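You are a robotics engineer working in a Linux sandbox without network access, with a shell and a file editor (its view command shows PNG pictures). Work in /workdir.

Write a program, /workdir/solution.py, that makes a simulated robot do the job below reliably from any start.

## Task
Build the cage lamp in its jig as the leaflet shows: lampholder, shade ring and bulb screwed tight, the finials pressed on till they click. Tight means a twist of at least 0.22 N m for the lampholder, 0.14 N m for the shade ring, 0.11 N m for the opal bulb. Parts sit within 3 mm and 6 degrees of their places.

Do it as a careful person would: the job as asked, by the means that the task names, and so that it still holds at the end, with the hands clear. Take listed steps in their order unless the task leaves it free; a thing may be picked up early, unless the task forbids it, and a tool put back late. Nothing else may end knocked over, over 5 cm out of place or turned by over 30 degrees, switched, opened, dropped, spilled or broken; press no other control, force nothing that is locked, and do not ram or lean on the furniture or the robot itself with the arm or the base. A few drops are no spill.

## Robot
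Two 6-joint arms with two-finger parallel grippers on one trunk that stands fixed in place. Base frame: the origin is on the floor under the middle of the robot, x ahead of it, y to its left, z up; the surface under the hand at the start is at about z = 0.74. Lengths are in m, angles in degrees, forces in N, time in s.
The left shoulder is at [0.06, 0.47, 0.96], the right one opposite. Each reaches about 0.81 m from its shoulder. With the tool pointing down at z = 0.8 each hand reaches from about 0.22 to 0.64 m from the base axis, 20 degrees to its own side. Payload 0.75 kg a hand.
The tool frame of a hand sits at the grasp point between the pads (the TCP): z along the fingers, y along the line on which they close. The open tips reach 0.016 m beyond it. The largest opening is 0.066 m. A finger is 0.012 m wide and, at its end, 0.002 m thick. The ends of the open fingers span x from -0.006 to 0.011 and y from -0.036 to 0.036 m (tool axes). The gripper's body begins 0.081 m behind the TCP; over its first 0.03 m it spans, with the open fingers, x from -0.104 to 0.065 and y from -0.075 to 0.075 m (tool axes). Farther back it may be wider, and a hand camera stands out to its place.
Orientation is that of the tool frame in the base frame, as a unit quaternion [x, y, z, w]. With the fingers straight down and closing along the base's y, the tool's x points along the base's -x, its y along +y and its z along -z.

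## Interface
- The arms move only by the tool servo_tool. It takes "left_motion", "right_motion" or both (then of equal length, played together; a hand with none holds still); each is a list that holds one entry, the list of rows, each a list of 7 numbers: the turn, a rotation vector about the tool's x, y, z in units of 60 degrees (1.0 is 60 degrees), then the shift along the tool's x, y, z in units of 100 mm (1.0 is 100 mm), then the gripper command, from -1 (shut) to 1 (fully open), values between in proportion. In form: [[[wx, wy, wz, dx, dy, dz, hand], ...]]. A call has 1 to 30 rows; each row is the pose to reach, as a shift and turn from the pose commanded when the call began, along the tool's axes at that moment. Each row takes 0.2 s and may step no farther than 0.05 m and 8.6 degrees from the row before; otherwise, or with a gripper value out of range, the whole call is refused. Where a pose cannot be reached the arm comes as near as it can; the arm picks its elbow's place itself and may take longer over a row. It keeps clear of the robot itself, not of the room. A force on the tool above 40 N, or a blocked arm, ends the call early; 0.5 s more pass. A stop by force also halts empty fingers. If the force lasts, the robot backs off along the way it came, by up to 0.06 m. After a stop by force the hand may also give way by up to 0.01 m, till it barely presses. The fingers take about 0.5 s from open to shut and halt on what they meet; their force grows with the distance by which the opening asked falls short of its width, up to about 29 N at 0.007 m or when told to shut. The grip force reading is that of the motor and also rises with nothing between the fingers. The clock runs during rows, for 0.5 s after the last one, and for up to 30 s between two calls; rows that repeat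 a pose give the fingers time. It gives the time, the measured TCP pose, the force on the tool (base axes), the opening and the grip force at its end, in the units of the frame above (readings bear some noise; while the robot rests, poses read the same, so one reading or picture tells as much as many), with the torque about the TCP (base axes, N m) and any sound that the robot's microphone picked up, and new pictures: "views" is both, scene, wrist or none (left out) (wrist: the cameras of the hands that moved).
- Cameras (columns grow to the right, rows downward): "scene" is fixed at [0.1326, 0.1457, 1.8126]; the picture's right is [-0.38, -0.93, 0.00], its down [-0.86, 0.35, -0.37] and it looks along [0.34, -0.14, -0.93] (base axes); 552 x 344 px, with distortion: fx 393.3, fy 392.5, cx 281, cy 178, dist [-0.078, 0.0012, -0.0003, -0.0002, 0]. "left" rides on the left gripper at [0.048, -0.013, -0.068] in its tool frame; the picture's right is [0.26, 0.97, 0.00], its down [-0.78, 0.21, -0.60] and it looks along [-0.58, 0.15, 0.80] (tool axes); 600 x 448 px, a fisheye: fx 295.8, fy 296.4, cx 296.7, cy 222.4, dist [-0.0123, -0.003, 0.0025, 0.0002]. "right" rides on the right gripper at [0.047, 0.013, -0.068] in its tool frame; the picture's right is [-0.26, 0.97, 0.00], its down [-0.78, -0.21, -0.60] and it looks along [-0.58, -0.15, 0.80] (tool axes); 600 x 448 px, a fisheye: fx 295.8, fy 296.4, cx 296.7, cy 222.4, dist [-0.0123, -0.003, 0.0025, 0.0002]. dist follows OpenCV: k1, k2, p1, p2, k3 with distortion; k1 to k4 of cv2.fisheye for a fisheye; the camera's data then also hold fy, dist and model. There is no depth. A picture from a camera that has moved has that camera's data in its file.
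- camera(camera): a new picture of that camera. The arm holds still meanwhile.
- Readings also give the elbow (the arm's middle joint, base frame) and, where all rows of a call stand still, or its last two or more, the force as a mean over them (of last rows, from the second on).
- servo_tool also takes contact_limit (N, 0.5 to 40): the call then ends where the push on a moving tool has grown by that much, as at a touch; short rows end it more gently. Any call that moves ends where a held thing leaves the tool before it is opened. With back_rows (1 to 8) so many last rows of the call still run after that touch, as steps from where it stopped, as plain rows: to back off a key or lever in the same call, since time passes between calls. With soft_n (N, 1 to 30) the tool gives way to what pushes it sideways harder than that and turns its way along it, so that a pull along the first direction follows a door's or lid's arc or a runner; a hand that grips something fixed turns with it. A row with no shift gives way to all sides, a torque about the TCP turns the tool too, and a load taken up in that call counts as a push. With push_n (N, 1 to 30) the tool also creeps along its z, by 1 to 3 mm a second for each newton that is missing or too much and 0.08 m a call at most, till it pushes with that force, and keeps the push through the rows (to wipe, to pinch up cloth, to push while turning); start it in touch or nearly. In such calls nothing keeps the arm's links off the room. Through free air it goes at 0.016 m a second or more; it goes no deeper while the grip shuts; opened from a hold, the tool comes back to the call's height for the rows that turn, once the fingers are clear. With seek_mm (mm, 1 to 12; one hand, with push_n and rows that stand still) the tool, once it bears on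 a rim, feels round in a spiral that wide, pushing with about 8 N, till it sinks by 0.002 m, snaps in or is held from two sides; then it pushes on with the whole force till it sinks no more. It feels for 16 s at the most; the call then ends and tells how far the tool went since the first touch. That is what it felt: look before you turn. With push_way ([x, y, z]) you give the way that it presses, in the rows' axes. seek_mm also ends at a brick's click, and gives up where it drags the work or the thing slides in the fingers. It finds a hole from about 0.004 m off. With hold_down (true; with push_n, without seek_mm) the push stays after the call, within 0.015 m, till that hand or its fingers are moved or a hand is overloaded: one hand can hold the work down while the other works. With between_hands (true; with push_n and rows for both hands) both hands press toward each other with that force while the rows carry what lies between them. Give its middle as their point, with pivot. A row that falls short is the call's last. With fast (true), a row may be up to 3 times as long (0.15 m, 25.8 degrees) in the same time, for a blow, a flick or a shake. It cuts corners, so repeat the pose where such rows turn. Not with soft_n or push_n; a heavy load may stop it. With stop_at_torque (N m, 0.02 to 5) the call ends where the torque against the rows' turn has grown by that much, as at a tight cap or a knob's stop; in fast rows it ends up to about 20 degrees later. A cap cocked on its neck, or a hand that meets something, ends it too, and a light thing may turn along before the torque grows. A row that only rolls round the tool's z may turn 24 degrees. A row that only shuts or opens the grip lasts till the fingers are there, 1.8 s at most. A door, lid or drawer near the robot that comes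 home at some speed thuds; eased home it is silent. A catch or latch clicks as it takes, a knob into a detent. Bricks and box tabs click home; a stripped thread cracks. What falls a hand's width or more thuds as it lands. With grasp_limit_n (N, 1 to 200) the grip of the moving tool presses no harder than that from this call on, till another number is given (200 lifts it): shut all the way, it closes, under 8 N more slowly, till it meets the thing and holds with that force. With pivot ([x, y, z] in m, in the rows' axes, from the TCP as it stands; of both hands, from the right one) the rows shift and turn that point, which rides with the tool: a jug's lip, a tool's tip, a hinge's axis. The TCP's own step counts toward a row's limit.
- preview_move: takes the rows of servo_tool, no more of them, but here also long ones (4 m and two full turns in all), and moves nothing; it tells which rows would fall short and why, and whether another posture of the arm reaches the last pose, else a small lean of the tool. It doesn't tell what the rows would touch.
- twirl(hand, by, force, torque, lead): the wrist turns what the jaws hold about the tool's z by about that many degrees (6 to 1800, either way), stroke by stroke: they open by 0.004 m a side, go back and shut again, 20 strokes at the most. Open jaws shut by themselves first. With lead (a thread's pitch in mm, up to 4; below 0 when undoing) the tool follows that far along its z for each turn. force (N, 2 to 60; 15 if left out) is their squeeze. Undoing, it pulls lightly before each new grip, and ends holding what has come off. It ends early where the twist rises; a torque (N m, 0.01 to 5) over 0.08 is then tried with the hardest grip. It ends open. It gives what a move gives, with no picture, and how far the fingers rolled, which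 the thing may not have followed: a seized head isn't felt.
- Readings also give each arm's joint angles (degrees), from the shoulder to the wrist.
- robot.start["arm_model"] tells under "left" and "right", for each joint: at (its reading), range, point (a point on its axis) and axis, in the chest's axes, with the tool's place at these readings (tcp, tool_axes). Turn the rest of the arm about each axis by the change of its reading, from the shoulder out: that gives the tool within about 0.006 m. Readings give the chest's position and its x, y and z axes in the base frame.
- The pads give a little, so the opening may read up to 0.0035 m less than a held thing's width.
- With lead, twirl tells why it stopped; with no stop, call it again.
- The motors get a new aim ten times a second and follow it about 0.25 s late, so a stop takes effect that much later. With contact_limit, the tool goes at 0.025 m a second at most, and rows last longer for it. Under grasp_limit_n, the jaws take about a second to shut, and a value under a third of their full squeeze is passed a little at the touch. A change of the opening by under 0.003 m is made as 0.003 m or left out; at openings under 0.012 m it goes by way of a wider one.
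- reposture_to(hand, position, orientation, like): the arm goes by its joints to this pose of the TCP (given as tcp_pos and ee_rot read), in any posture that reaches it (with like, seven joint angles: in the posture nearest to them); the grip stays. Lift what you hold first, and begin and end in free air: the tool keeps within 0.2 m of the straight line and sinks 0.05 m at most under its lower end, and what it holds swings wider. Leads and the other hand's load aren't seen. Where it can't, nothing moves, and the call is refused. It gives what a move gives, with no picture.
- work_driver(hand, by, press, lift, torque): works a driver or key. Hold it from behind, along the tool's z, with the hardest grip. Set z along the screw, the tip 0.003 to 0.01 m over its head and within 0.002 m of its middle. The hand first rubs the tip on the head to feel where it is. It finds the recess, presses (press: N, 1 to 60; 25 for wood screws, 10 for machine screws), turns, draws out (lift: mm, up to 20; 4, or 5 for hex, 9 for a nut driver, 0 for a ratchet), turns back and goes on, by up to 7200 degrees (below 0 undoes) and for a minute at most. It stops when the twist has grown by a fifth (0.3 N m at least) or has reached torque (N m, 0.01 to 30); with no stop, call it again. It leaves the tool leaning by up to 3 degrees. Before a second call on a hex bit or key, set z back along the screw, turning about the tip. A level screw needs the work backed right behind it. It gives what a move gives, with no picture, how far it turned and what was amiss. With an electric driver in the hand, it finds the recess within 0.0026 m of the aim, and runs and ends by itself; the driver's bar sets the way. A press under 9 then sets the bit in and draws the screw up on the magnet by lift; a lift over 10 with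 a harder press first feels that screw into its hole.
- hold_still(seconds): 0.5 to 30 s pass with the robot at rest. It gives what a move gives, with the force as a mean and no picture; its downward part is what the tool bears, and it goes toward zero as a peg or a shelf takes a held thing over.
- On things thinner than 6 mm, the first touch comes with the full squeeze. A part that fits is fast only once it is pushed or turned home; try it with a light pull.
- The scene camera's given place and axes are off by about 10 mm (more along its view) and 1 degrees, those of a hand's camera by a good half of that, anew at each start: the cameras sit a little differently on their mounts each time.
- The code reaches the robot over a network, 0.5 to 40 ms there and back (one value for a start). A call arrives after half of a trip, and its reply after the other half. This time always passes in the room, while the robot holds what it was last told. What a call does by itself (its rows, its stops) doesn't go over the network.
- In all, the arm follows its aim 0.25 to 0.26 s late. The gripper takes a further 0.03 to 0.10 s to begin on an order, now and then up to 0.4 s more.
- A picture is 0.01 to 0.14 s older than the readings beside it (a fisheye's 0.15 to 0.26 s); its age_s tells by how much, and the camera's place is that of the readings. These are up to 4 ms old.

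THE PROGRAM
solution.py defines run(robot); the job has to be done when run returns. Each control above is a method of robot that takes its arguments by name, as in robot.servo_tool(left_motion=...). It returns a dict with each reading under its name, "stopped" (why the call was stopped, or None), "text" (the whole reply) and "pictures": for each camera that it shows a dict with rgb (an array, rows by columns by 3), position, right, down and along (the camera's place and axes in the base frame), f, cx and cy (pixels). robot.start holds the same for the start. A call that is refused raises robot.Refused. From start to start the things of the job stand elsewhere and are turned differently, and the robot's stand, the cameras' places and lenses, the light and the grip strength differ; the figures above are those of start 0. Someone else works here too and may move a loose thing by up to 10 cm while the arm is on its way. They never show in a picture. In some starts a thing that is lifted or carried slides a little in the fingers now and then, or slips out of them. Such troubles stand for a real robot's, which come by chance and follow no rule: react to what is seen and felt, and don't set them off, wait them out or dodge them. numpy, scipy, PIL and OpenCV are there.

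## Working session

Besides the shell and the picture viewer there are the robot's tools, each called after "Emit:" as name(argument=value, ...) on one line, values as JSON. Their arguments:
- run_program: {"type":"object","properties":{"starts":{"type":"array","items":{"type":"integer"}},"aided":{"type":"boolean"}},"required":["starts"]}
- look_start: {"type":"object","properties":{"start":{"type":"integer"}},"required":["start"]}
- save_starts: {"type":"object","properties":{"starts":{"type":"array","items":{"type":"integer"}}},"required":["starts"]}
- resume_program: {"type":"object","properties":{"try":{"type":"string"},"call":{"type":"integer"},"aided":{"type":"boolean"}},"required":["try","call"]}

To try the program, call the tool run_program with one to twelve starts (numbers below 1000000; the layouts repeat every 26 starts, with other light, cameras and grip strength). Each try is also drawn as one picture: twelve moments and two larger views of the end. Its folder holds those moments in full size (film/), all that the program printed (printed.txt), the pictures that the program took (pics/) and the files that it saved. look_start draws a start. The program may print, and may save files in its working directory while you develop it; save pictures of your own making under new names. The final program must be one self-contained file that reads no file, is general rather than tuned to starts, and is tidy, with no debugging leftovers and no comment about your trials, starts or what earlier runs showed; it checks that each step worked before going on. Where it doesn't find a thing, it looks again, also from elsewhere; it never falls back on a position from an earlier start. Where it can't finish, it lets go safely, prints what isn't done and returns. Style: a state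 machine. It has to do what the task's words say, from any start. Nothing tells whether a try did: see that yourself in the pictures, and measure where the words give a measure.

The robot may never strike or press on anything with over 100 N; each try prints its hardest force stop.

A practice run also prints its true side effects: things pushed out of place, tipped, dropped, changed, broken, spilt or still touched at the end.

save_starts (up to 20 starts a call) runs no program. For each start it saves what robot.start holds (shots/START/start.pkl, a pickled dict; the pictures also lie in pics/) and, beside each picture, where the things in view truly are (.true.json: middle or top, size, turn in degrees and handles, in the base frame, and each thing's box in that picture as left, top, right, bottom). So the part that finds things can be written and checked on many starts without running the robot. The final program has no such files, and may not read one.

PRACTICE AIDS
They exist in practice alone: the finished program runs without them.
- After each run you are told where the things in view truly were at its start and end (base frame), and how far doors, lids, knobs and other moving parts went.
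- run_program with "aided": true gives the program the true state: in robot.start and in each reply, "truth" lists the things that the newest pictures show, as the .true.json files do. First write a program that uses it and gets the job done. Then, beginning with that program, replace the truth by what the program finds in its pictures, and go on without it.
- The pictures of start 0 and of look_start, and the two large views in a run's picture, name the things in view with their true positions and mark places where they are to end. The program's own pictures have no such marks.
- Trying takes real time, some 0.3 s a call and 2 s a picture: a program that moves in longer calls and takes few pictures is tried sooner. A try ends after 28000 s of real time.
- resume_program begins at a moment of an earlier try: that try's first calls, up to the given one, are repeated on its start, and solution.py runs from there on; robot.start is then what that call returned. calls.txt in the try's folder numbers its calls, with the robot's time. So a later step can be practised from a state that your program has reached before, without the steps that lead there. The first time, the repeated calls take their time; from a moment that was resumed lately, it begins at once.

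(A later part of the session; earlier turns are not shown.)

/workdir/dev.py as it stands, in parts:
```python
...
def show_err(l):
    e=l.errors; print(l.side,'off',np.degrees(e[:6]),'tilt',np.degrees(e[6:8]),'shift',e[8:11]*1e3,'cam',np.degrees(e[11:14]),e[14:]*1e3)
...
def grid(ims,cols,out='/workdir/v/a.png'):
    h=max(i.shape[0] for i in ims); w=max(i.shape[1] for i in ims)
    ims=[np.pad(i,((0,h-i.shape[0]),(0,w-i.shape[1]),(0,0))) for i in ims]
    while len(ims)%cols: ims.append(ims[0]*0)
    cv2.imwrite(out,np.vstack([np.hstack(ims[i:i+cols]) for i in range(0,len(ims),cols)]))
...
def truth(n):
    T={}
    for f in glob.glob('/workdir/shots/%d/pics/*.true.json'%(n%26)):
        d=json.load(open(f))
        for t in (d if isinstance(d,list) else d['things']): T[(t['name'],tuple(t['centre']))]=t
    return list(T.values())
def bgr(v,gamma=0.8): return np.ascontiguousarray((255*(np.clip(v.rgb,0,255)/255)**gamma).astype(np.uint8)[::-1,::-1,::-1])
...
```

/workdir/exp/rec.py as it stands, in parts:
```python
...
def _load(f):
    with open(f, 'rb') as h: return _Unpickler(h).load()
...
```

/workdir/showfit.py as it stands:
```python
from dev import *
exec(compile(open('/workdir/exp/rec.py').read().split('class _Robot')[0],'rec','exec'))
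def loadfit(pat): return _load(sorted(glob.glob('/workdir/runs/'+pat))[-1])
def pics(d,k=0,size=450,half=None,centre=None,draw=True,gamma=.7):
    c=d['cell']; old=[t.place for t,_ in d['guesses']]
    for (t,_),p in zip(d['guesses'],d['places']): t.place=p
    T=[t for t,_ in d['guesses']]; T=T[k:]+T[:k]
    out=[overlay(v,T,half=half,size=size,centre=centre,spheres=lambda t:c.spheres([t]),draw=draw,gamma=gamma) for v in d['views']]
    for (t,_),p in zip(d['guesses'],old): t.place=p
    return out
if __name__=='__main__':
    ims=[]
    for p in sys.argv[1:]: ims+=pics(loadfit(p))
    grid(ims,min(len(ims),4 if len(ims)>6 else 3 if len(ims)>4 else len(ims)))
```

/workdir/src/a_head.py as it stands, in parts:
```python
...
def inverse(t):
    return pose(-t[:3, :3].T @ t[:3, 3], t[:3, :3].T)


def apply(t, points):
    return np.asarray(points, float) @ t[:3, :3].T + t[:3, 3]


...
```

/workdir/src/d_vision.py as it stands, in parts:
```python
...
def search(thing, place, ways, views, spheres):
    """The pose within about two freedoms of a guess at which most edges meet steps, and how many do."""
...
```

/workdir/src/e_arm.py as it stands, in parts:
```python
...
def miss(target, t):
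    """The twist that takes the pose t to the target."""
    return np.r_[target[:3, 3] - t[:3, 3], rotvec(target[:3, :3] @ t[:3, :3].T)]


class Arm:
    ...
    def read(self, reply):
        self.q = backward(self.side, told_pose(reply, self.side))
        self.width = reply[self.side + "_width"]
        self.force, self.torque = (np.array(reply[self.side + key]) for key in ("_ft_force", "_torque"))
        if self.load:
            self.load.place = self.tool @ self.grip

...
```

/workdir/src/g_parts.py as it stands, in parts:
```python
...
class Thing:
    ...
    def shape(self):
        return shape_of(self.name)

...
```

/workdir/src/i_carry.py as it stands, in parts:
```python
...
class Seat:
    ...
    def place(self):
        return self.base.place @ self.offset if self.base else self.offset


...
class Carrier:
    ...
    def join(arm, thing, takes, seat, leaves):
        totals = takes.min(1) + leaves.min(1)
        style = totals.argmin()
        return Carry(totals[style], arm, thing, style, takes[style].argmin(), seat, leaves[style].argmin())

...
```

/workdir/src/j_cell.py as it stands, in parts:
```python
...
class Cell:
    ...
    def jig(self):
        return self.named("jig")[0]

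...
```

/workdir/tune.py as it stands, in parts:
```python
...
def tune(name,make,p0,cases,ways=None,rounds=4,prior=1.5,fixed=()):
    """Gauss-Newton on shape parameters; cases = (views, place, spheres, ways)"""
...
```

```bash
cd /workdir; grep -A200 "^ALIGN lamph" runs/011_start0/log.txt | grep -v "servo.*\(r6\|r7\) \|camera" | cut -c1-190 | awk 'NR<22 || /turned|FIT|sound|SET/' | awk '{printf "%s", $0; printf (/turned/ ? " |" : "\n")}' | sed 's/    turned//g; s/ grip [0-9.]*//g' | cut -c1-420; for n in 10 21; do grep "turned\|costs\|sound\|hear" runs/011_start$n/log.txt | tail -n 9 | tr '\n' '|' | sed 's/    turned//g' ; echo; done
```

```text
ALIGN lampholder (call 94, 211s, cpu 28)
  96 215.8s servo l21   w65.8 F[-0 2 -2] T[-0.21 -0.10 -0.12]  
  FIT 0097_13_lampholder 2 lampholder 0.70/205 d[-0.5 1.6 0.6][0.6 -0.3 -0.0] e[0.1 0.2 0.2 0.2 0.2 0.0] | cord/63 d[-0.9 0.0 0.3][0.1 0.2 0.1] e[0.4 0.4 0.2 0.6 0.6 1.0] | jig 0.6
INSERT lampholder (call 96, 216s, cpu 28)
  98 217.3s servo r4  seat[0.3 0.3 15.6][-0.1 -0.2 0.2] w37.4 F[-3 -2 -2] T[0.11 -0.25 -0.10]  
SCREW lampholder (call 99, 219s, cpu 28)
costs [inf inf inf inf inf inf 2.0 0.4 0.1 0.1 0.8 inf inf inf inf inf inf inf inf inf inf inf inf inf] 10 4
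  FIT 0101_14_lampholder 2 lampholder 0.69/220 d[0.5 0.1 -0.2][0.4 -0.3 -0.0] e[0.3 0.3 0.4 0.2 0.2 0.0] | cord/9 d[-0.9 -1.3 -1.0][-0.5 -1.1 -0.0] e[0.9 0.7 0.4 0.9 0.9 0.0] | jig
  102 221.4s servo r5  seat[0.7 0.6 6.1][-0.4 -0.5 -29.6] w37.4 F[12 10 2] T[-0.07 0.09 0.06]  
 30 h 7.3 lag 0.4 Tz 0.06 |  103 222.3s servo r1  hold[1.8 -0.1 0.0][-0.2 0.7 0.6] w56.3 F[10 9 0] T[-0.11 0.22 0.02]  
  FIT 0105_15_lampholder 2 lampholder 0.71/205 d[-0.2 0.5 -1.3][0.1 -1.1 -0.0] e[0.3 0.2 0.4 0.2 0.2 0.0] | cord/12 d[0.1 0.2 -1.0][0.4 -2.1 -0.0] e[0.9 0.7 0.4 0.9 0.9 0.0] | jig 
  106 226.1s servo r15  hold[-1.8 0.2 -2.4][-24.0 -0.0 -54.9] w56.3 F[5 3 2] T[-0.05 0.24 0.11]  
  107 227.5s servo r1  hold[-1.8 0.2 -2.4][-24.0 -0.2 -54.9] w37.1 F[-4 -4 1] T[0.26 -0.19 -0.11]  
 75 h 10.0 lag 0.8 Tz 0.09 |  109 230.6s servo r3  hold[-1.1 -1.9 -2.6][-0.0 -0.1 -0.7] w37.1 F[12 10 2] T[-0.04 0.05 0.06]  
 90 h 10.1 lag 0.7 Tz 0.06 |  110 231.5s servo r1  hold[-0.2 -0.2 -1.7][0.2 0.1 -0.1] w56.2 F[6 6 -1] T[0.19 -0.13 -0.03]  
  111 235.0s servo r15  hold[0.6 1.4 -0.9][-24.5 0.1 -55.0] w56.2 F[-10 -8 -3] T[0.03 -0.24 -0.12]  
  112 236.5s servo r1  hold[0.3 1.1 -0.9][-24.3 0.0 -54.3] w37.3 F[-6 -4 -0] T[0.18 -0.02 -0.13]  
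 135 h 10.6 lag 0.2 Tz 0.06 | 150 h 10.1 lag 0.3 Tz 0.06 | 195 h 9.3 lag 0.2 Tz 0.10 | 210 h 9.4 lag 0.5 Tz 0.08 |  FIT 0122_16_lampholder 2 lampholder 0.72/209 d[0.2 0.4 -4.0][0.1 -1.2 -0.0] e[0.3 0.2 0.4 0.2 0.2 0.0] | cord/27 d[-1.5 2.0 -0.2][0.4 1.6 -0.0] e[0.9 0.7 0.4 0.9 1.0 0.0] | jig 0
 255 h 8.5 lag 0.4 Tz 0.10 | 270 h 8.4 lag 0.5 Tz 0.08 | 315 h 8.2 lag 0.5 Tz 0.08 | 330 h 8.3 lag 0.6 Tz 0.05 | 375 h 7.1 lag 0.2 Tz 0.10 | 390 h 7.2 lag -0.1 Tz 0.08 |  FIT 0139_17_lampholder 2 lampholder 0.72/206 d[0.3 0.3 -2.7][0.1 -1.2 -0.0] e[0.2 0.2 0.4 0.2 0.2 0.0] | cord/8 d[-0.5 0.5 -1.2][-0.6 -0.9 -0.0] e[0.9 0.7 0.4 0.9 0.9 0.0] | jig 
 435 h 7.4 lag 0.1 Tz 0.10 | 450 h 7.4 lag 0.2 Tz 0.10 | 495 h 9.6 lag 0.3 Tz 0.08 | 510 h 9.6 lag 0.3 Tz 0.03 | 555 h 10.0 lag 0.2 Tz 0.03 | 570 h 10.0 lag 0.4 Tz -0.01 |  FIT 0156_18_lampholder 2 lampholder 0.72/207 d[0.1 0.4 -6.0][0.1 -1.2 -0.0] e[0.3 0.2 0.4 0.2 0.2 0.0] | cord/25 d[-1.6 0.8 -1.6][-0.8 0.0 -0.0] e[0.9 0.7 0.4 0.9 0.9 0.0] | jig 
 615 h 10.0 lag 0.4 Tz 0.09 | 630 h 10.0 lag 0.3 Tz 0.09 | 675 h 12.3 lag 0.7 Tz 0.10 | 690 h 12.3 lag 0.5 Tz 0.10 | 735 h 13.9 lag 0.7 Tz 0.09 | 750 h 13.7 lag 0.6 Tz 0.04 |  FIT 0173_19_lampholder 2 lampholder 0.46/191 d[-0.1 0.1 6.0][-1.0 -1.1 0.0] e[0.3 0.2 0.4 0.4 0.4 0.0] | cord/27 d[-1.1 1.2 -1.2][0.3 0.1 -0.0] e[0.8 0.7 0.4 0.9 0.9 0.0] | jig 0
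 795 h 13.1 lag 0.4 Tz 0.10 | 810 h 13.1 lag -0.2 Tz 0.09 | 855 h 13.1 lag 0.3 Tz 0.10 | 870 h 12.9 lag 0.5 Tz 0.07 | 915 h 11.3 lag 0.6 Tz 0.09 | 930 h 11.2 lag 0.7 Tz 0.07 |  FIT 0190_20_lampholder 2 lampholder 0.72/211 d[0.1 0.4 -8.5][-0.1 -1.3 0.0] e[0.3 0.2 0.4 0.2 0.2 0.0] | cord/24 d[-4.4 0.5 -1.6][-0.9 0.8 0.0] e[0.7 0.6 0.4 0.8 0.8 0.0] | jig 0
 975 h 10.5 lag 0.4 Tz 0.10 | 990 h 10.5 lag 0.5 Tz 0.06 | 1035 h 9.6 lag 0.4 Tz 0.09 | 1050 h 9.5 lag 0.3 Tz 0.06 | 1095 h 10.0 lag 0.2 Tz 0.06 | 1110 h 9.9 lag 0.1 Tz 0.05 |  FIT 0207_21_lampholder 2 lampholder 0.72/211 d[0.4 0.5 -8.4][0.1 -1.2 0.0] e[0.3 0.2 0.4 0.2 0.2 0.0] | cord/11 d[-1.2 2.6 -1.4][0.9 -0.4 -0.0] e[0.9 0.7 0.4 0.9 0.9 0.0] | jig 0
 1155 h 10.0 lag 0.7 Tz 0.09 | 1170 h 10.0 lag 0.3 Tz 0.06 | 1215 h 10.9 lag 0.4 Tz 0.00 | 1230 h 10.8 lag 0.0 Tz 0.10 | 1275 h 11.2 lag 0.4 Tz 0.08 | 1290 h 11.2 lag 0.3 Tz 0.03 |  FIT 0224_22_lampholder 2 lampholder 0.46/194 d[-0.0 0.4 5.5][0.2 0.1 -0.0] e[0.3 0.2 0.4 0.4 0.3 0.0] | cord/21 d[-1.3 2.8 -1.4][-0.1 -2.1 0.0] e[0.6 0.6 0.4 0.8 0.9 0.0] | jig 0
 1335 h 11.9 lag 0.6 Tz 0.08 | 1350 h 11.8 lag 0.3 Tz 0.06 | 1395 h 15.8 lag 0.5 Tz 0.07 | 1410 h 15.9 lag 0.5 Tz 0.09 |
 1140 h -1.9 lag 0.5 Tz 0.00 grip 25.9| 1185 h -1.9 lag 0.8 Tz 0.12 grip 26.0| 1230 h -2.1 lag 0.8 Tz 0.06 grip 26.0| 1275 h -3.4 lag 0.7 Tz 0.08 grip 25.7| 1320 h -3.4 lag 0.1 Tz 0.06 grip 26.2| 1365 h -3.4 lag 0.5 Tz 0.11 grip 25.6| 1410 h -3.7 lag 0.6 Tz 0.04 grip 26.5| 1455 h -4.5 lag 2.0 Tz 0.30 grip 25.9| 1500 h -5.7 lag 4.1 Tz 0.65 grip 26.1|
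 705 h 6.5 lag 0.4 Tz 0.02 grip 31.3| 750 h 4.2 lag 0.5 Tz 0.04 grip 31.2| 795 h 4.0 lag 0.6 Tz 0.08 grip 31.5| 840 h 8.4 lag 0.5 Tz 0.05 grip 30.8| 885 h 9.6 lag 0.9 Tz 0.02 grip 30.9| 930 h 12.4 lag 0.6 Tz 0.05 grip 30.5| 975 h 14.1 lag 0.4 Tz 0.04 grip 30.9| 1020 h 9.0 lag 0.6 Tz 0.03 grip 30.6| 1065 h 7.1 lag 0.3 Tz 0.03 grip 31.4|
```

```bash
cd /workdir; cat > ins.py <<'P'
import sys,re,glob
# summary of inserts: ins.py RUNPREFIX
for f in sorted(glob.glob('/workdir/runs/%s*/log.txt'%sys.argv[1])):
    L=open(f).read().split('\n'); out=[]
    for i,l in enumerate(L):
        if l.startswith('INSERT'):
            h=[]
            for m in L[i+1:]:
                if m[:1].isupper(): break
                g=re.search(r'servo [lr](\d+) .*seat\[(\S+) (\S+) (\S+)\]',m)
                if g: h.append(('R' if int(g[1])>=17 else '')+'%.0f'%float(g[4]))
                if 'SETBACK' in m: h.append('FAIL')
            out.append(l.split(' (')[0][7:11]+':'+','.join(h))
    print(f.split('/')[3],' '.join(out))
P
python ins.py 011; grep -A22 "^ALIGN cord" runs/011_start4/log.txt | cut -c1-200
```

```text
011_start0 cord:21,25,R9,-1 coll:69,60,49,0 hub:52,46,41,32,1 lamp:16,6
011_start10 cord:22,14,-1 coll:68,59,47,1 hub:54,44,32,0 lamp:14,6
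011_start21 cord:20,15,0 coll:68,60,45,1 hub:52,43,28,0 lamp:14,11,R13,R11,11,R11,13,R5
011_start4 cord:24,22,22,R21,21,R21,21,R21,21,R21,23,R20,20,R20,FAIL
ALIGN cord grip (call 42, 108s, cpu 21)
  43 camera right
  44 111.8s servo l15   w66.0 F[0 -1 -0] T[0.04 -0.07 -0.06]  
  45 camera left
  FIT 0045_4_cordgrip 2 cord grip 0.68/225 d[0.2 6.0 -0.6][0.4 -0.5 0.9] e[0.2 0.1 0.3 0.2 0.2 0.7] | jig 0.74 drift [-0.3 -1.6 -1.0 0.6 0.7 0.3]
INSERT cord grip (call 44, 112s, cpu 21)
  46 113.3s servo r4  seat[-0.1 -2.7 24.0][-0.3 0.2 -0.3] w13.2 F[-9 -8 -2] T[0.20 -0.11 -0.04]  
  47 115.2s servo r7  seat[1.6 1.1 21.5][0.4 -0.4 -0.0] w13.2 F[-11 -9 1] T[0.20 -0.15 0.02]  
  48 118.5s servo r14  seat[-2.9 -2.8 22.0][-2.8 3.2 -0.1] w13.2 F[3 3 -2] T[-0.11 0.05 0.03]  
  49 122.5s servo r17  seat[0.3 2.6 20.7][0.3 -0.3 0.1] w13.2 F[13 11 4] T[-0.12 0.06 0.02]  
  50 125.4s servo r12  seat[1.2 2.9 21.2][2.6 -3.0 -0.0] w13.2 F[12 10 1] T[-0.01 0.29 0.00]  
  51 129.3s servo r17  seat[-2.0 -0.1 20.9][-0.1 0.0 0.0] w13.2 F[-10 -7 7] T[0.22 -0.04 0.00]  
  52 132.4s servo r13  seat[-2.4 -3.6 21.3][-4.1 1.0 2.8] w13.2 F[4 2 -0] T[-0.17 0.13 0.00]  
  53 136.4s servo r17  seat[-0.7 0.5 20.6][-0.0 0.1 3.2] w13.2 F[13 12 4] T[-0.14 0.04 0.04]  
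  54 139.3s servo r12  seat[0.9 1.7 21.3][3.8 -0.6 -3.1] w13.2 F[-0 -0 -1] T[0.08 -0.18 -0.02]  
  55 143.2s servo r17  seat[-1.5 -0.3 20.7][-0.2 0.1 -2.7] w13.2 F[-9 -7 7] T[0.06 -0.04 -0.03]  
  56 146.2s servo r12  seat[-4.1 -0.7 23.1][-0.3 4.3 -2.9] w13.2 F[-10 -7 -2] T[-0.02 -0.11 0.02]  
  57 150.1s servo r17  seat[0.4 3.0 20.1][0.2 -0.1 -2.9] w13.2 F[11 10 4] T[-0.18 0.10 -0.01]  
  58 152.6s servo r10  seat[1.8 0.7 20.3][-0.3 -4.0 3.3] w13.2 F[5 4 -2] T[-0.05 -0.04 0.02]  
  59 156.5s servo r17  seat[-2.2 -0.2 20.2][0.1 0.3 2.9] w13.2 F[-0 -1 8] T[-0.20 0.34 -0.02]  
  SETBACK the cord grip did not go in
Traceback (most recent call last):
  File "solution.py", line 1867, in run
```

```bash
cd /workdir
grep -A12 "^ALIGN lamph" runs/011_start21/log.txt | cut -c1-330; ls runs/011_start21/fit | grep lamph | head -3; python showfit.py '011_start4/fit/0045*' "011_start21/fit/$(ls runs/011_start21/fit | grep lamph | sed -n 2p)" '011_start0/fit/0097*' '011_start0/fit/0173*'
```

```text
ALIGN lampholder (call 86, 202s, cpu 25)
  87 camera right
  88 207.7s servo l23   w65.9 F[1 -1 -0] T[0.17 0.26 0.02]  
  89 camera left
  FIT 0089_12_lampholder 2 lampholder 0.54/196 d[-0.7 0.4 -0.6][-0.1 0.6 0.0] e[0.1 0.2 0.2 0.2 0.2 0.0] | cord grip 0.45/72 d[-0.5 -0.4 0.8][0.6 1.2 -0.4] e[0.4 0.4 0.2 0.6 0.6 1.0] | jig 0.45 | hub 0.81 drift [-0.2 -1.7 0.6 1.0 0.7 1.5]
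INSERT lampholder (call 88, 208s, cpu 26)
  90 209.4s servo r5  seat[0.5 0.8 14.1][-0.0 0.0 -0.0] w37.0 F[-0 -2 -2] T[0.19 -0.13 -0.10]  
  91 211.3s servo r7  seat[1.9 0.9 11.1][0.3 -0.2 -0.5] w37.0 F[-4 -1 3] T[0.11 -0.07 -0.12]  
  92 215.2s servo r17  seat[2.8 0.3 12.9][-3.0 2.9 -0.3] w37.0 F[6 6 1] T[-0.19 0.17 0.11]  
  93 219.1s servo r17  seat[0.1 -1.9 11.1][-0.3 0.3 -0.2] w37.0 F[-12 -10 7] T[0.16 -0.08 -0.11]  
  94 222.4s servo r14  seat[-0.3 -2.5 11.2][2.7 -2.8 -0.2] w37.0 F[3 2 -2] T[-0.02 -0.13 -0.05]  
  95 226.3s servo r17  seat[0.2 -1.0 11.2][-0.2 0.0 0.1] w37.0 F[14 12 4] T[-0.14 0.05 0.07]  
  96 229.5s servo r13  seat[0.5 1.1 12.8][-4.1 0.4 -0.0] w37.0 F[7 6 0] T[-0.22 0.16 0.10]  
0081_11_lampholder.pkl
0089_12_lampholder.pkl
0099_13_lampholder.pkl
```

View /workdir/v/a.png

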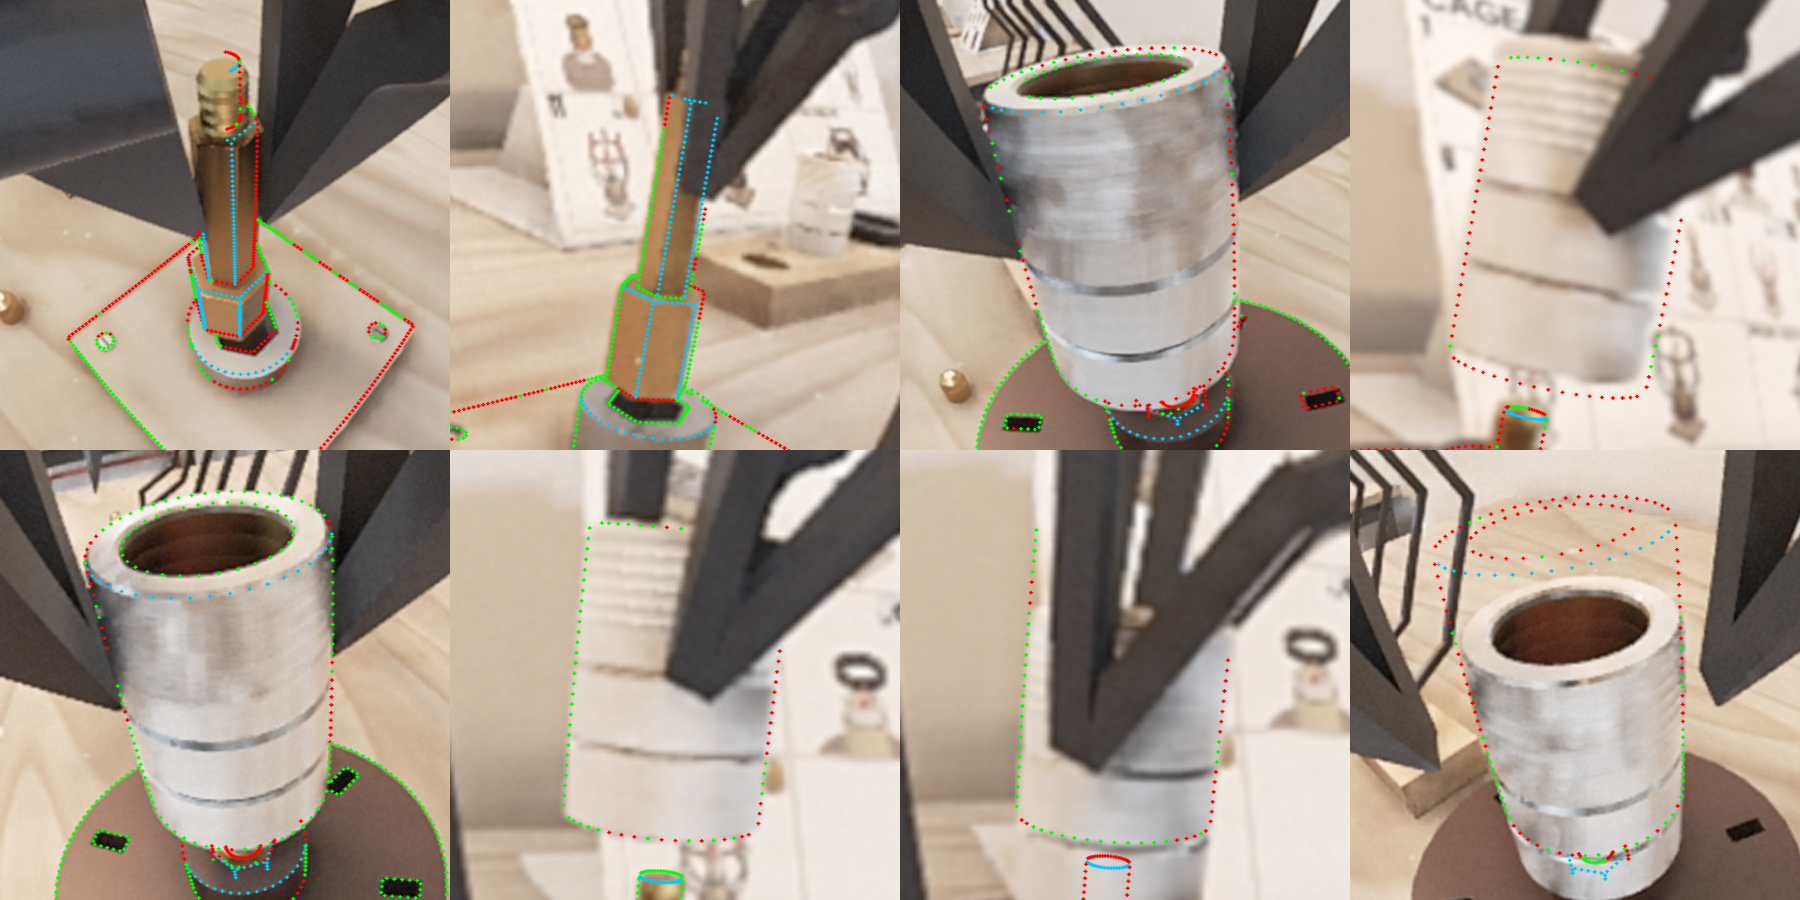

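```bash
cd /workdir; cat > t.py <<'P'
from showfit import *
from showfit import _load
NAMES={'cord grip':'cord grip','collar':'lamp collar','hub':'slotted hub','sleeve':'brass sleeve','hoop':'cage hoop','lampholder':'lampholder','shade ring':'shade ring','bulb':'opal bulb','finial':'brass finial','rib':'cage rib'}
for f in sorted(glob.glob('/workdir/runs/011*/fit/*')):
    d=_load(f); t=d['guesses'][0][0]; n=int(f.split('start')[1].split('/')[0]); T=truth(n); c=d['cell']
    if len(d['views'])<2 or int(f.split('/')[-1].split('_')[1])>14: continue
    r=np.array(sorted([x['centre'] for x in T if x['name']=='cage rib'],key=lambda p:p[1]))[0]; J=np.round((r-[.053,.165,0])/.01)*.01; J[2]=.74
    m=[x for x in d['truth'] if x['name']==NAMES[t.name]]
    if m:
        loc=lambda p:apply(inverse(c.jig.place),apply(p,t.shape.middle))*1e3; tr=(np.array(m[0]['centre'])-J)*1e3
        print(f[18:],'true',tr,'before',loc(t.place)-tr,'after',loc(d['places'][0])-tr,'drift',d['drifts'].ravel()*1e3)
print(m[0])
P
python t.py; grep -B8 "^ALIGN cord" runs/011_start4/log.txt | cut -c1-200; ls runs/011_start4/film
```

```text
start0/fit/0044_4_cordgrip.pkl true [-1.  1. 87.] before [-0.2  -1.7   2.26] after [-0.77 -0.25 -0.  ] drift [ 0.73  0.71 -0.2   0.14  0.15 -0.03]
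start0/fit/0052_5_cordgrip.pkl true [-0.  0. 61.] before [ 0.  0. -0.] after [ 0.48 -0.03  0.17] drift [-0.06  0.05  0.3  -0.71  0.42 -0.48]
start0/fit/0061_7_collar.pkl true [ -0.   0. 130.] before [ 0.57 -0.85  0.19] after [-0.34 -0.44 -0.07] drift [ 0.04  0.06 -0.59 -0.29  0.68  0.01]
start0/fit/0069_8_collar.pkl true [ 1.  0. 50.] before [-0.89  0.18 -0.1 ] after [-0.4   0.69  0.29] drift [-0.18  0.36 -0.57  0.16  0.05 -0.28]
start0/fit/0079_10_hub.pkl true [ -2.   0. 138.] before [ 1.18 -0.21  0.33] after [0.34 0.52 0.88] drift [ 0.6   0.77 -0.09 -0.69 -0.25 -0.51]
start0/fit/0088_11_hub.pkl true [-0.  0. 78.] before [ 0.19  0.02 -0.24] after [0.07 0.08 0.02] drift [-0.36  0.1  -0.6   1.01  0.49 -0.12]
start0/fit/0097_13_lampholder.pkl true [  1.   0. 149.] before [ 0.83 -0.78 -0.11] after [0.2  0.53 0.47] drift [-0.24 -0.15 -0.04 -0.5   0.06 -0.1 ]
start0/fit/0101_14_lampholder.pkl true [  1.  -1. 132.] before [-0.03  0.93  0.41] after [0.31 0.84 0.21] drift [-0.79 -0.08  0.36 -0.33 -0.43  0.17]
start10/fit/0036_3_cordgrip.pkl true [-1. -1. 92.] before [0.15 0.41 0.74] after [-0.45  0.24  0.05] drift [ 0.08  0.72 -0.51  0.01  0.59 -0.13]
start10/fit/0043_4_cordgrip.pkl true [ 0.  0. 61.] before [0. 0. 0.] after [-0.07  0.12 -0.12] drift [ 0.16  0.27 -0.13 -0.34  0.21 -0.05]
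start10/fit/0055_6_collar.pkl true [  0.  -1. 126.] before [-0.32 -0.57 -0.74] after [ 0.02 -0.76  0.22] drift [-0.64  0.46 -0.5   0.2   0.59 -0.03]
start10/fit/0063_7_collar.pkl true [ 0.  1. 50.] before [ 0.02 -0.76 -0.2 ] after [ 0.07 -0.01  0.41] drift [ 0.77  0.94 -0.43  0.03  0.04 -0.39]
start10/fit/0071_9_hub.pkl true [ -3.   0. 139.] before [ 0.22 -0.75 -0.06] after [ 0.39 -0.45  0.05] drift [-0.16  0.61 -0.15  0.64  1.14 -0.17]
start10/fit/0079_10_hub.pkl true [ 0.  0. 78.] before [ 0.06  0.11 -0.29] after [-0.18  0.17  0.06] drift [ 0.12  1.18 -0.16 -0.07  0.74 -0.19]
start10/fit/0089_12_lampholder.pkl true [ -1.   0. 148.] before [ 0.5  -0.21 -0.22] after [-0.14  0.07 -0.47] drift [-0.31  0.33 -0.09 -0.36  0.48  0.07]
start10/fit/0093_13_lampholder.pkl true [  1.  -1. 132.] before [-1.02 -0.11  0.02] after [-0.23 -0.01  0.33] drift [-0.1   0.37 -0.14 -0.49  0.25  0.17]
start10/fit/0100_14_lampholder.pkl true [  0.   0. 131.] before [ 0.17 -1.81  1.37] after [0.35 0.24 0.77] drift [-0.24  0.22 -0.19  0.75 -0.07 -0.03]
start21/fit/0035_3_cordgrip.pkl true [ 1.  2. 88.] before [-1.89 -3.81  1.75] after [-0.95  0.71  0.08] drift [ 0.15 -1.33  1.    0.37  2.31  1.61]
start21/fit/0042_4_cordgrip.pkl true [ 0.  0. 61.] before [0. 0. 0.] after [-0.12 -0.14  0.26] drift [ 0.28  2.2   1.25  0.16 -0.25  0.25]
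start21/fit/0053_6_collar.pkl true [ -1.  -2. 126.] before [-0.96 -0.8   0.3 ] after [0.13 0.65 1.01] drift [-0.62 -0.7  -0.1   0.18  1.69  0.77]
start21/fit/0061_7_collar.pkl true [ 1.  0. 50.] before [-0.89  0.08  0.09] after [-0.57  0.71  0.17] drift [ 0.21  1.75  0.84 -0.38 -0.14  0.9 ]
start21/fit/0071_9_hub.pkl true [ -1.  -2. 139.] before [-0.32  0.15 -1.14] after [-0.23  0.22  0.24] drift [-0.65 -1.58 -0.23 -0.2   0.78  0.71]
start21/fit/0079_10_hub.pkl true [ 0.  0. 78.] before [-0.18  0.44 -0.1 ] after [-0.58  0.81  0.97] drift [-0.19  0.58  0.36  0.53 -1.45  0.12]
start21/fit/0089_12_lampholder.pkl true [ -4.   0. 149.] before [-0.11 -0.18  0.33] after [-0.51  0.29 -0.31] drift [-0.22 -1.69  0.61  0.98  0.68  1.48]
start21/fit/0099_13_lampholder.pkl true [ -1.  -2. 132.] before [-0.04 -0.4  -0.32] after [-0.39 -0.14  0.95] drift [-0.02  1.54  1.23  0.43 -1.76  0.07]
start21/fit/0103_14_lampholder.pkl true [  0.   0. 132.] before [ 1.28 -1.8   0.34] after [0.13 0.73 0.53] drift [ 0.22  1.34  0.84 -0.65 -1.08 -0.09]
start4/fit/0045_4_cordgrip.pkl true [-1.  4. 91.] before [-0.7  -4.83  0.89] after [-0.93  0.87  0.31] drift [-0.28 -1.59 -1.03  0.65  0.66  0.27]
{'name': 'cord grip', 'centre': [0.519, -0.096, 0.831], 'size': [0.022, 0.025, 0.098], 'yaw': -29.0, 'tilt': 0, 'foot_top_z': [0.781, 0.88]}
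  38 camera right
  FIT 0038_3_cordgrip 1 cord grip 0.51/165 d[-0.7 0.7 0.9][-1.2 -1.3 -3.7] e[1.0 0.9 0.8 0.2 0.4 1.2] drift [-0.1 0.0 0.8]
GRASP cord grip (call 37, 99s, cpu 20)
  39 101.0s servo r9  hold[0.4 -0.2 0.4][0.1 0.2 -0.2] w31.9 F[-11 -5 0] T[0.14 -0.17 0.01]  
  40 101.9s servo r1 grasp_limit_n=200  hold[0.2 -0.3 0.3][0.1 0.1 -0.2] w13.2 F[-1 -0 1] T[-0.05 0.21 0.01]  
  41 103.8s servo r7  seat[97.9 -197.0 18.2][-1.4 -0.9 -63.2] w13.2 F[2 -1 -3] T[0.13 -0.13 0.00]  
BRING cord grip (call 41, 104s, cpu 20)
  42 108.1s servo r18  seat[-2.1 -0.2 31.0][-0.2 0.2 0.2] w13.2 F[4 2 -1] T[-0.11 -0.05 0.03]  
ALIGN cord grip (call 42, 108s, cpu 21)
00_0s.png
01_13s.png
02_23s.png
03_37s.png
04_56s.png
05_82s.png
06_89s.png
07_104s.png
08_119s.png
09_132s.png
10_143s.png
11_157s.png
```

```bash
cd /workdir; cat > t.py <<'P'
from showfit import *
ims=[]
for p in ('008_start4/fit/0044*','011_start4/fit/0045*'):
    d=loadfit(p); v=d['views'][0]; a=d['cell'].arms[1]; t=d['guesses'][0][0]
    print(miss(v.tool,a.tool)*1e3, (inverse(a.tool)@d['places'][0])[:3,3]*1e3,(inverse(a.tool)@t.place)[:3,3]*1e3, np.degrees(a.q),d['cell'].jig.place[:3,3]*1e3); show_err(a.linkage)
    ims.append(bgr(v))
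ims.append(cv2.resize(cv2.imread('runs/011_start4/film.png')[600:,640:],(717,448)))
grid(ims,3)
P
python t.py
```

```text
[-0.23 -0.36 -0.48  1.48  0.51  2.25] [16.42  1.16 67.44] [16.52  0.   70.1 ] [ 38.21  47.1   56.11   3.72  65.35 -23.77] [ 518.37 -102.5   740.  ]
right off [-0.81  0.22  0.58  1.61  0.47 -0.45] tilt [ 0.02 -0.59] shift [ 0.13 -1.28 -0.73] cam [-0.77  0.15 -0.05] [-0.06  4.3  -6.06]
[-0.1   0.23 -0.16  1.28  0.75  3.65] [12.16  2.87 72.82] [17.25  0.   71.18] [ 38.42  46.27  57.35   3.27  64.63 -23.44] [ 516.45 -103.38  740.  ]
right off [-0.95 -0.12  0.14  1.7   1.09 -0.19] tilt [-0.06 -0.06] shift [ 0.22 -1.31 -2.27] cam [-0.56 -0.06 -0.05] [ 2.25  6.68 -5.91]
```

View /workdir/v/a.png

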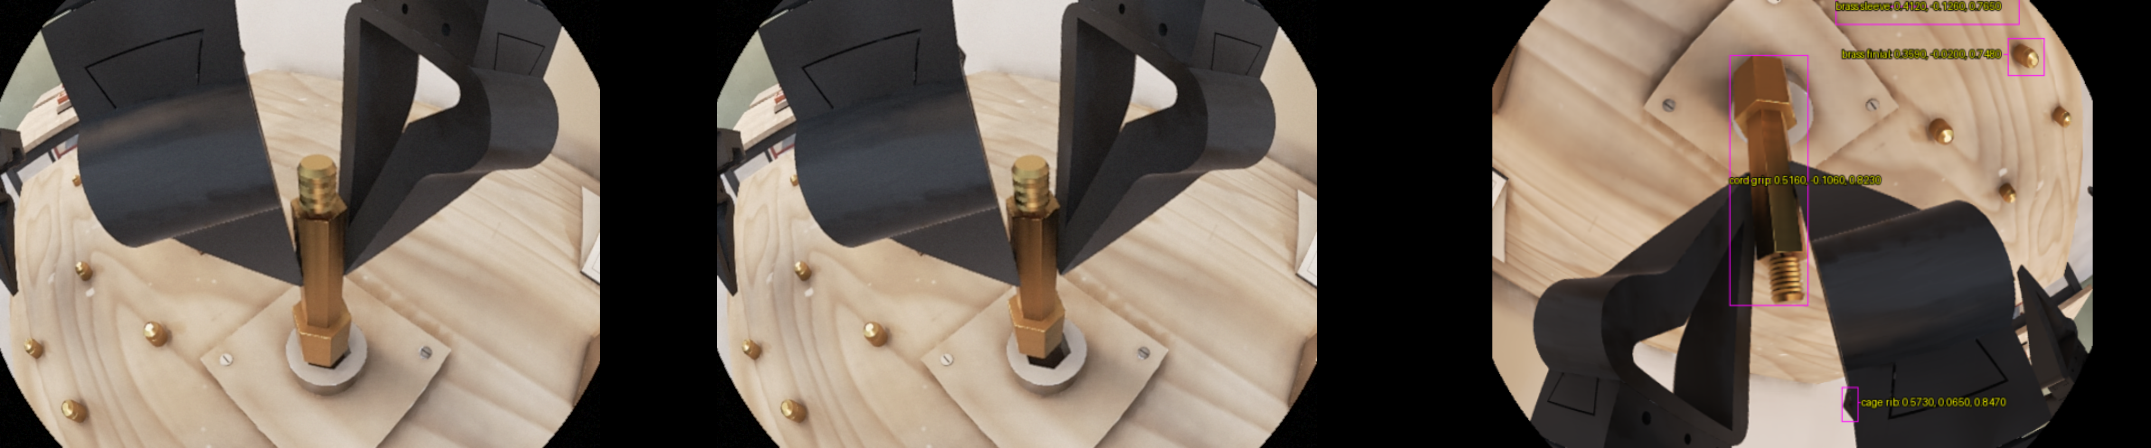

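```bash
cd /workdir && ls && wc -l src/*.py
```

```text
__pycache__
ba.py
ba2.py
cal0.pkl
cfg.json
crop.py
dev.py
exp
free.pkl
geo.py
ins.py
kfit.py
m.pkl
mk.sh
mkdev.sh
mock.py
mont.py
pics
runs
shapes_try.py
shots
showfit.py
solution.py
src
start0
sub.py
t.py
tab.py
tt.py
tune.py
v
x.pkl
x0.pkl
  151 src/a_head.py
  227 src/b_views.py
  165 src/c_shapes.py
  162 src/d_vision.py
  155 src/e_arm.py
  167 src/f_plan.py
   80 src/g_parts.py
   97 src/h_find.py
  172 src/i_carry.py
  155 src/j_cell.py
  178 src/k_job.py
 1709 total
```

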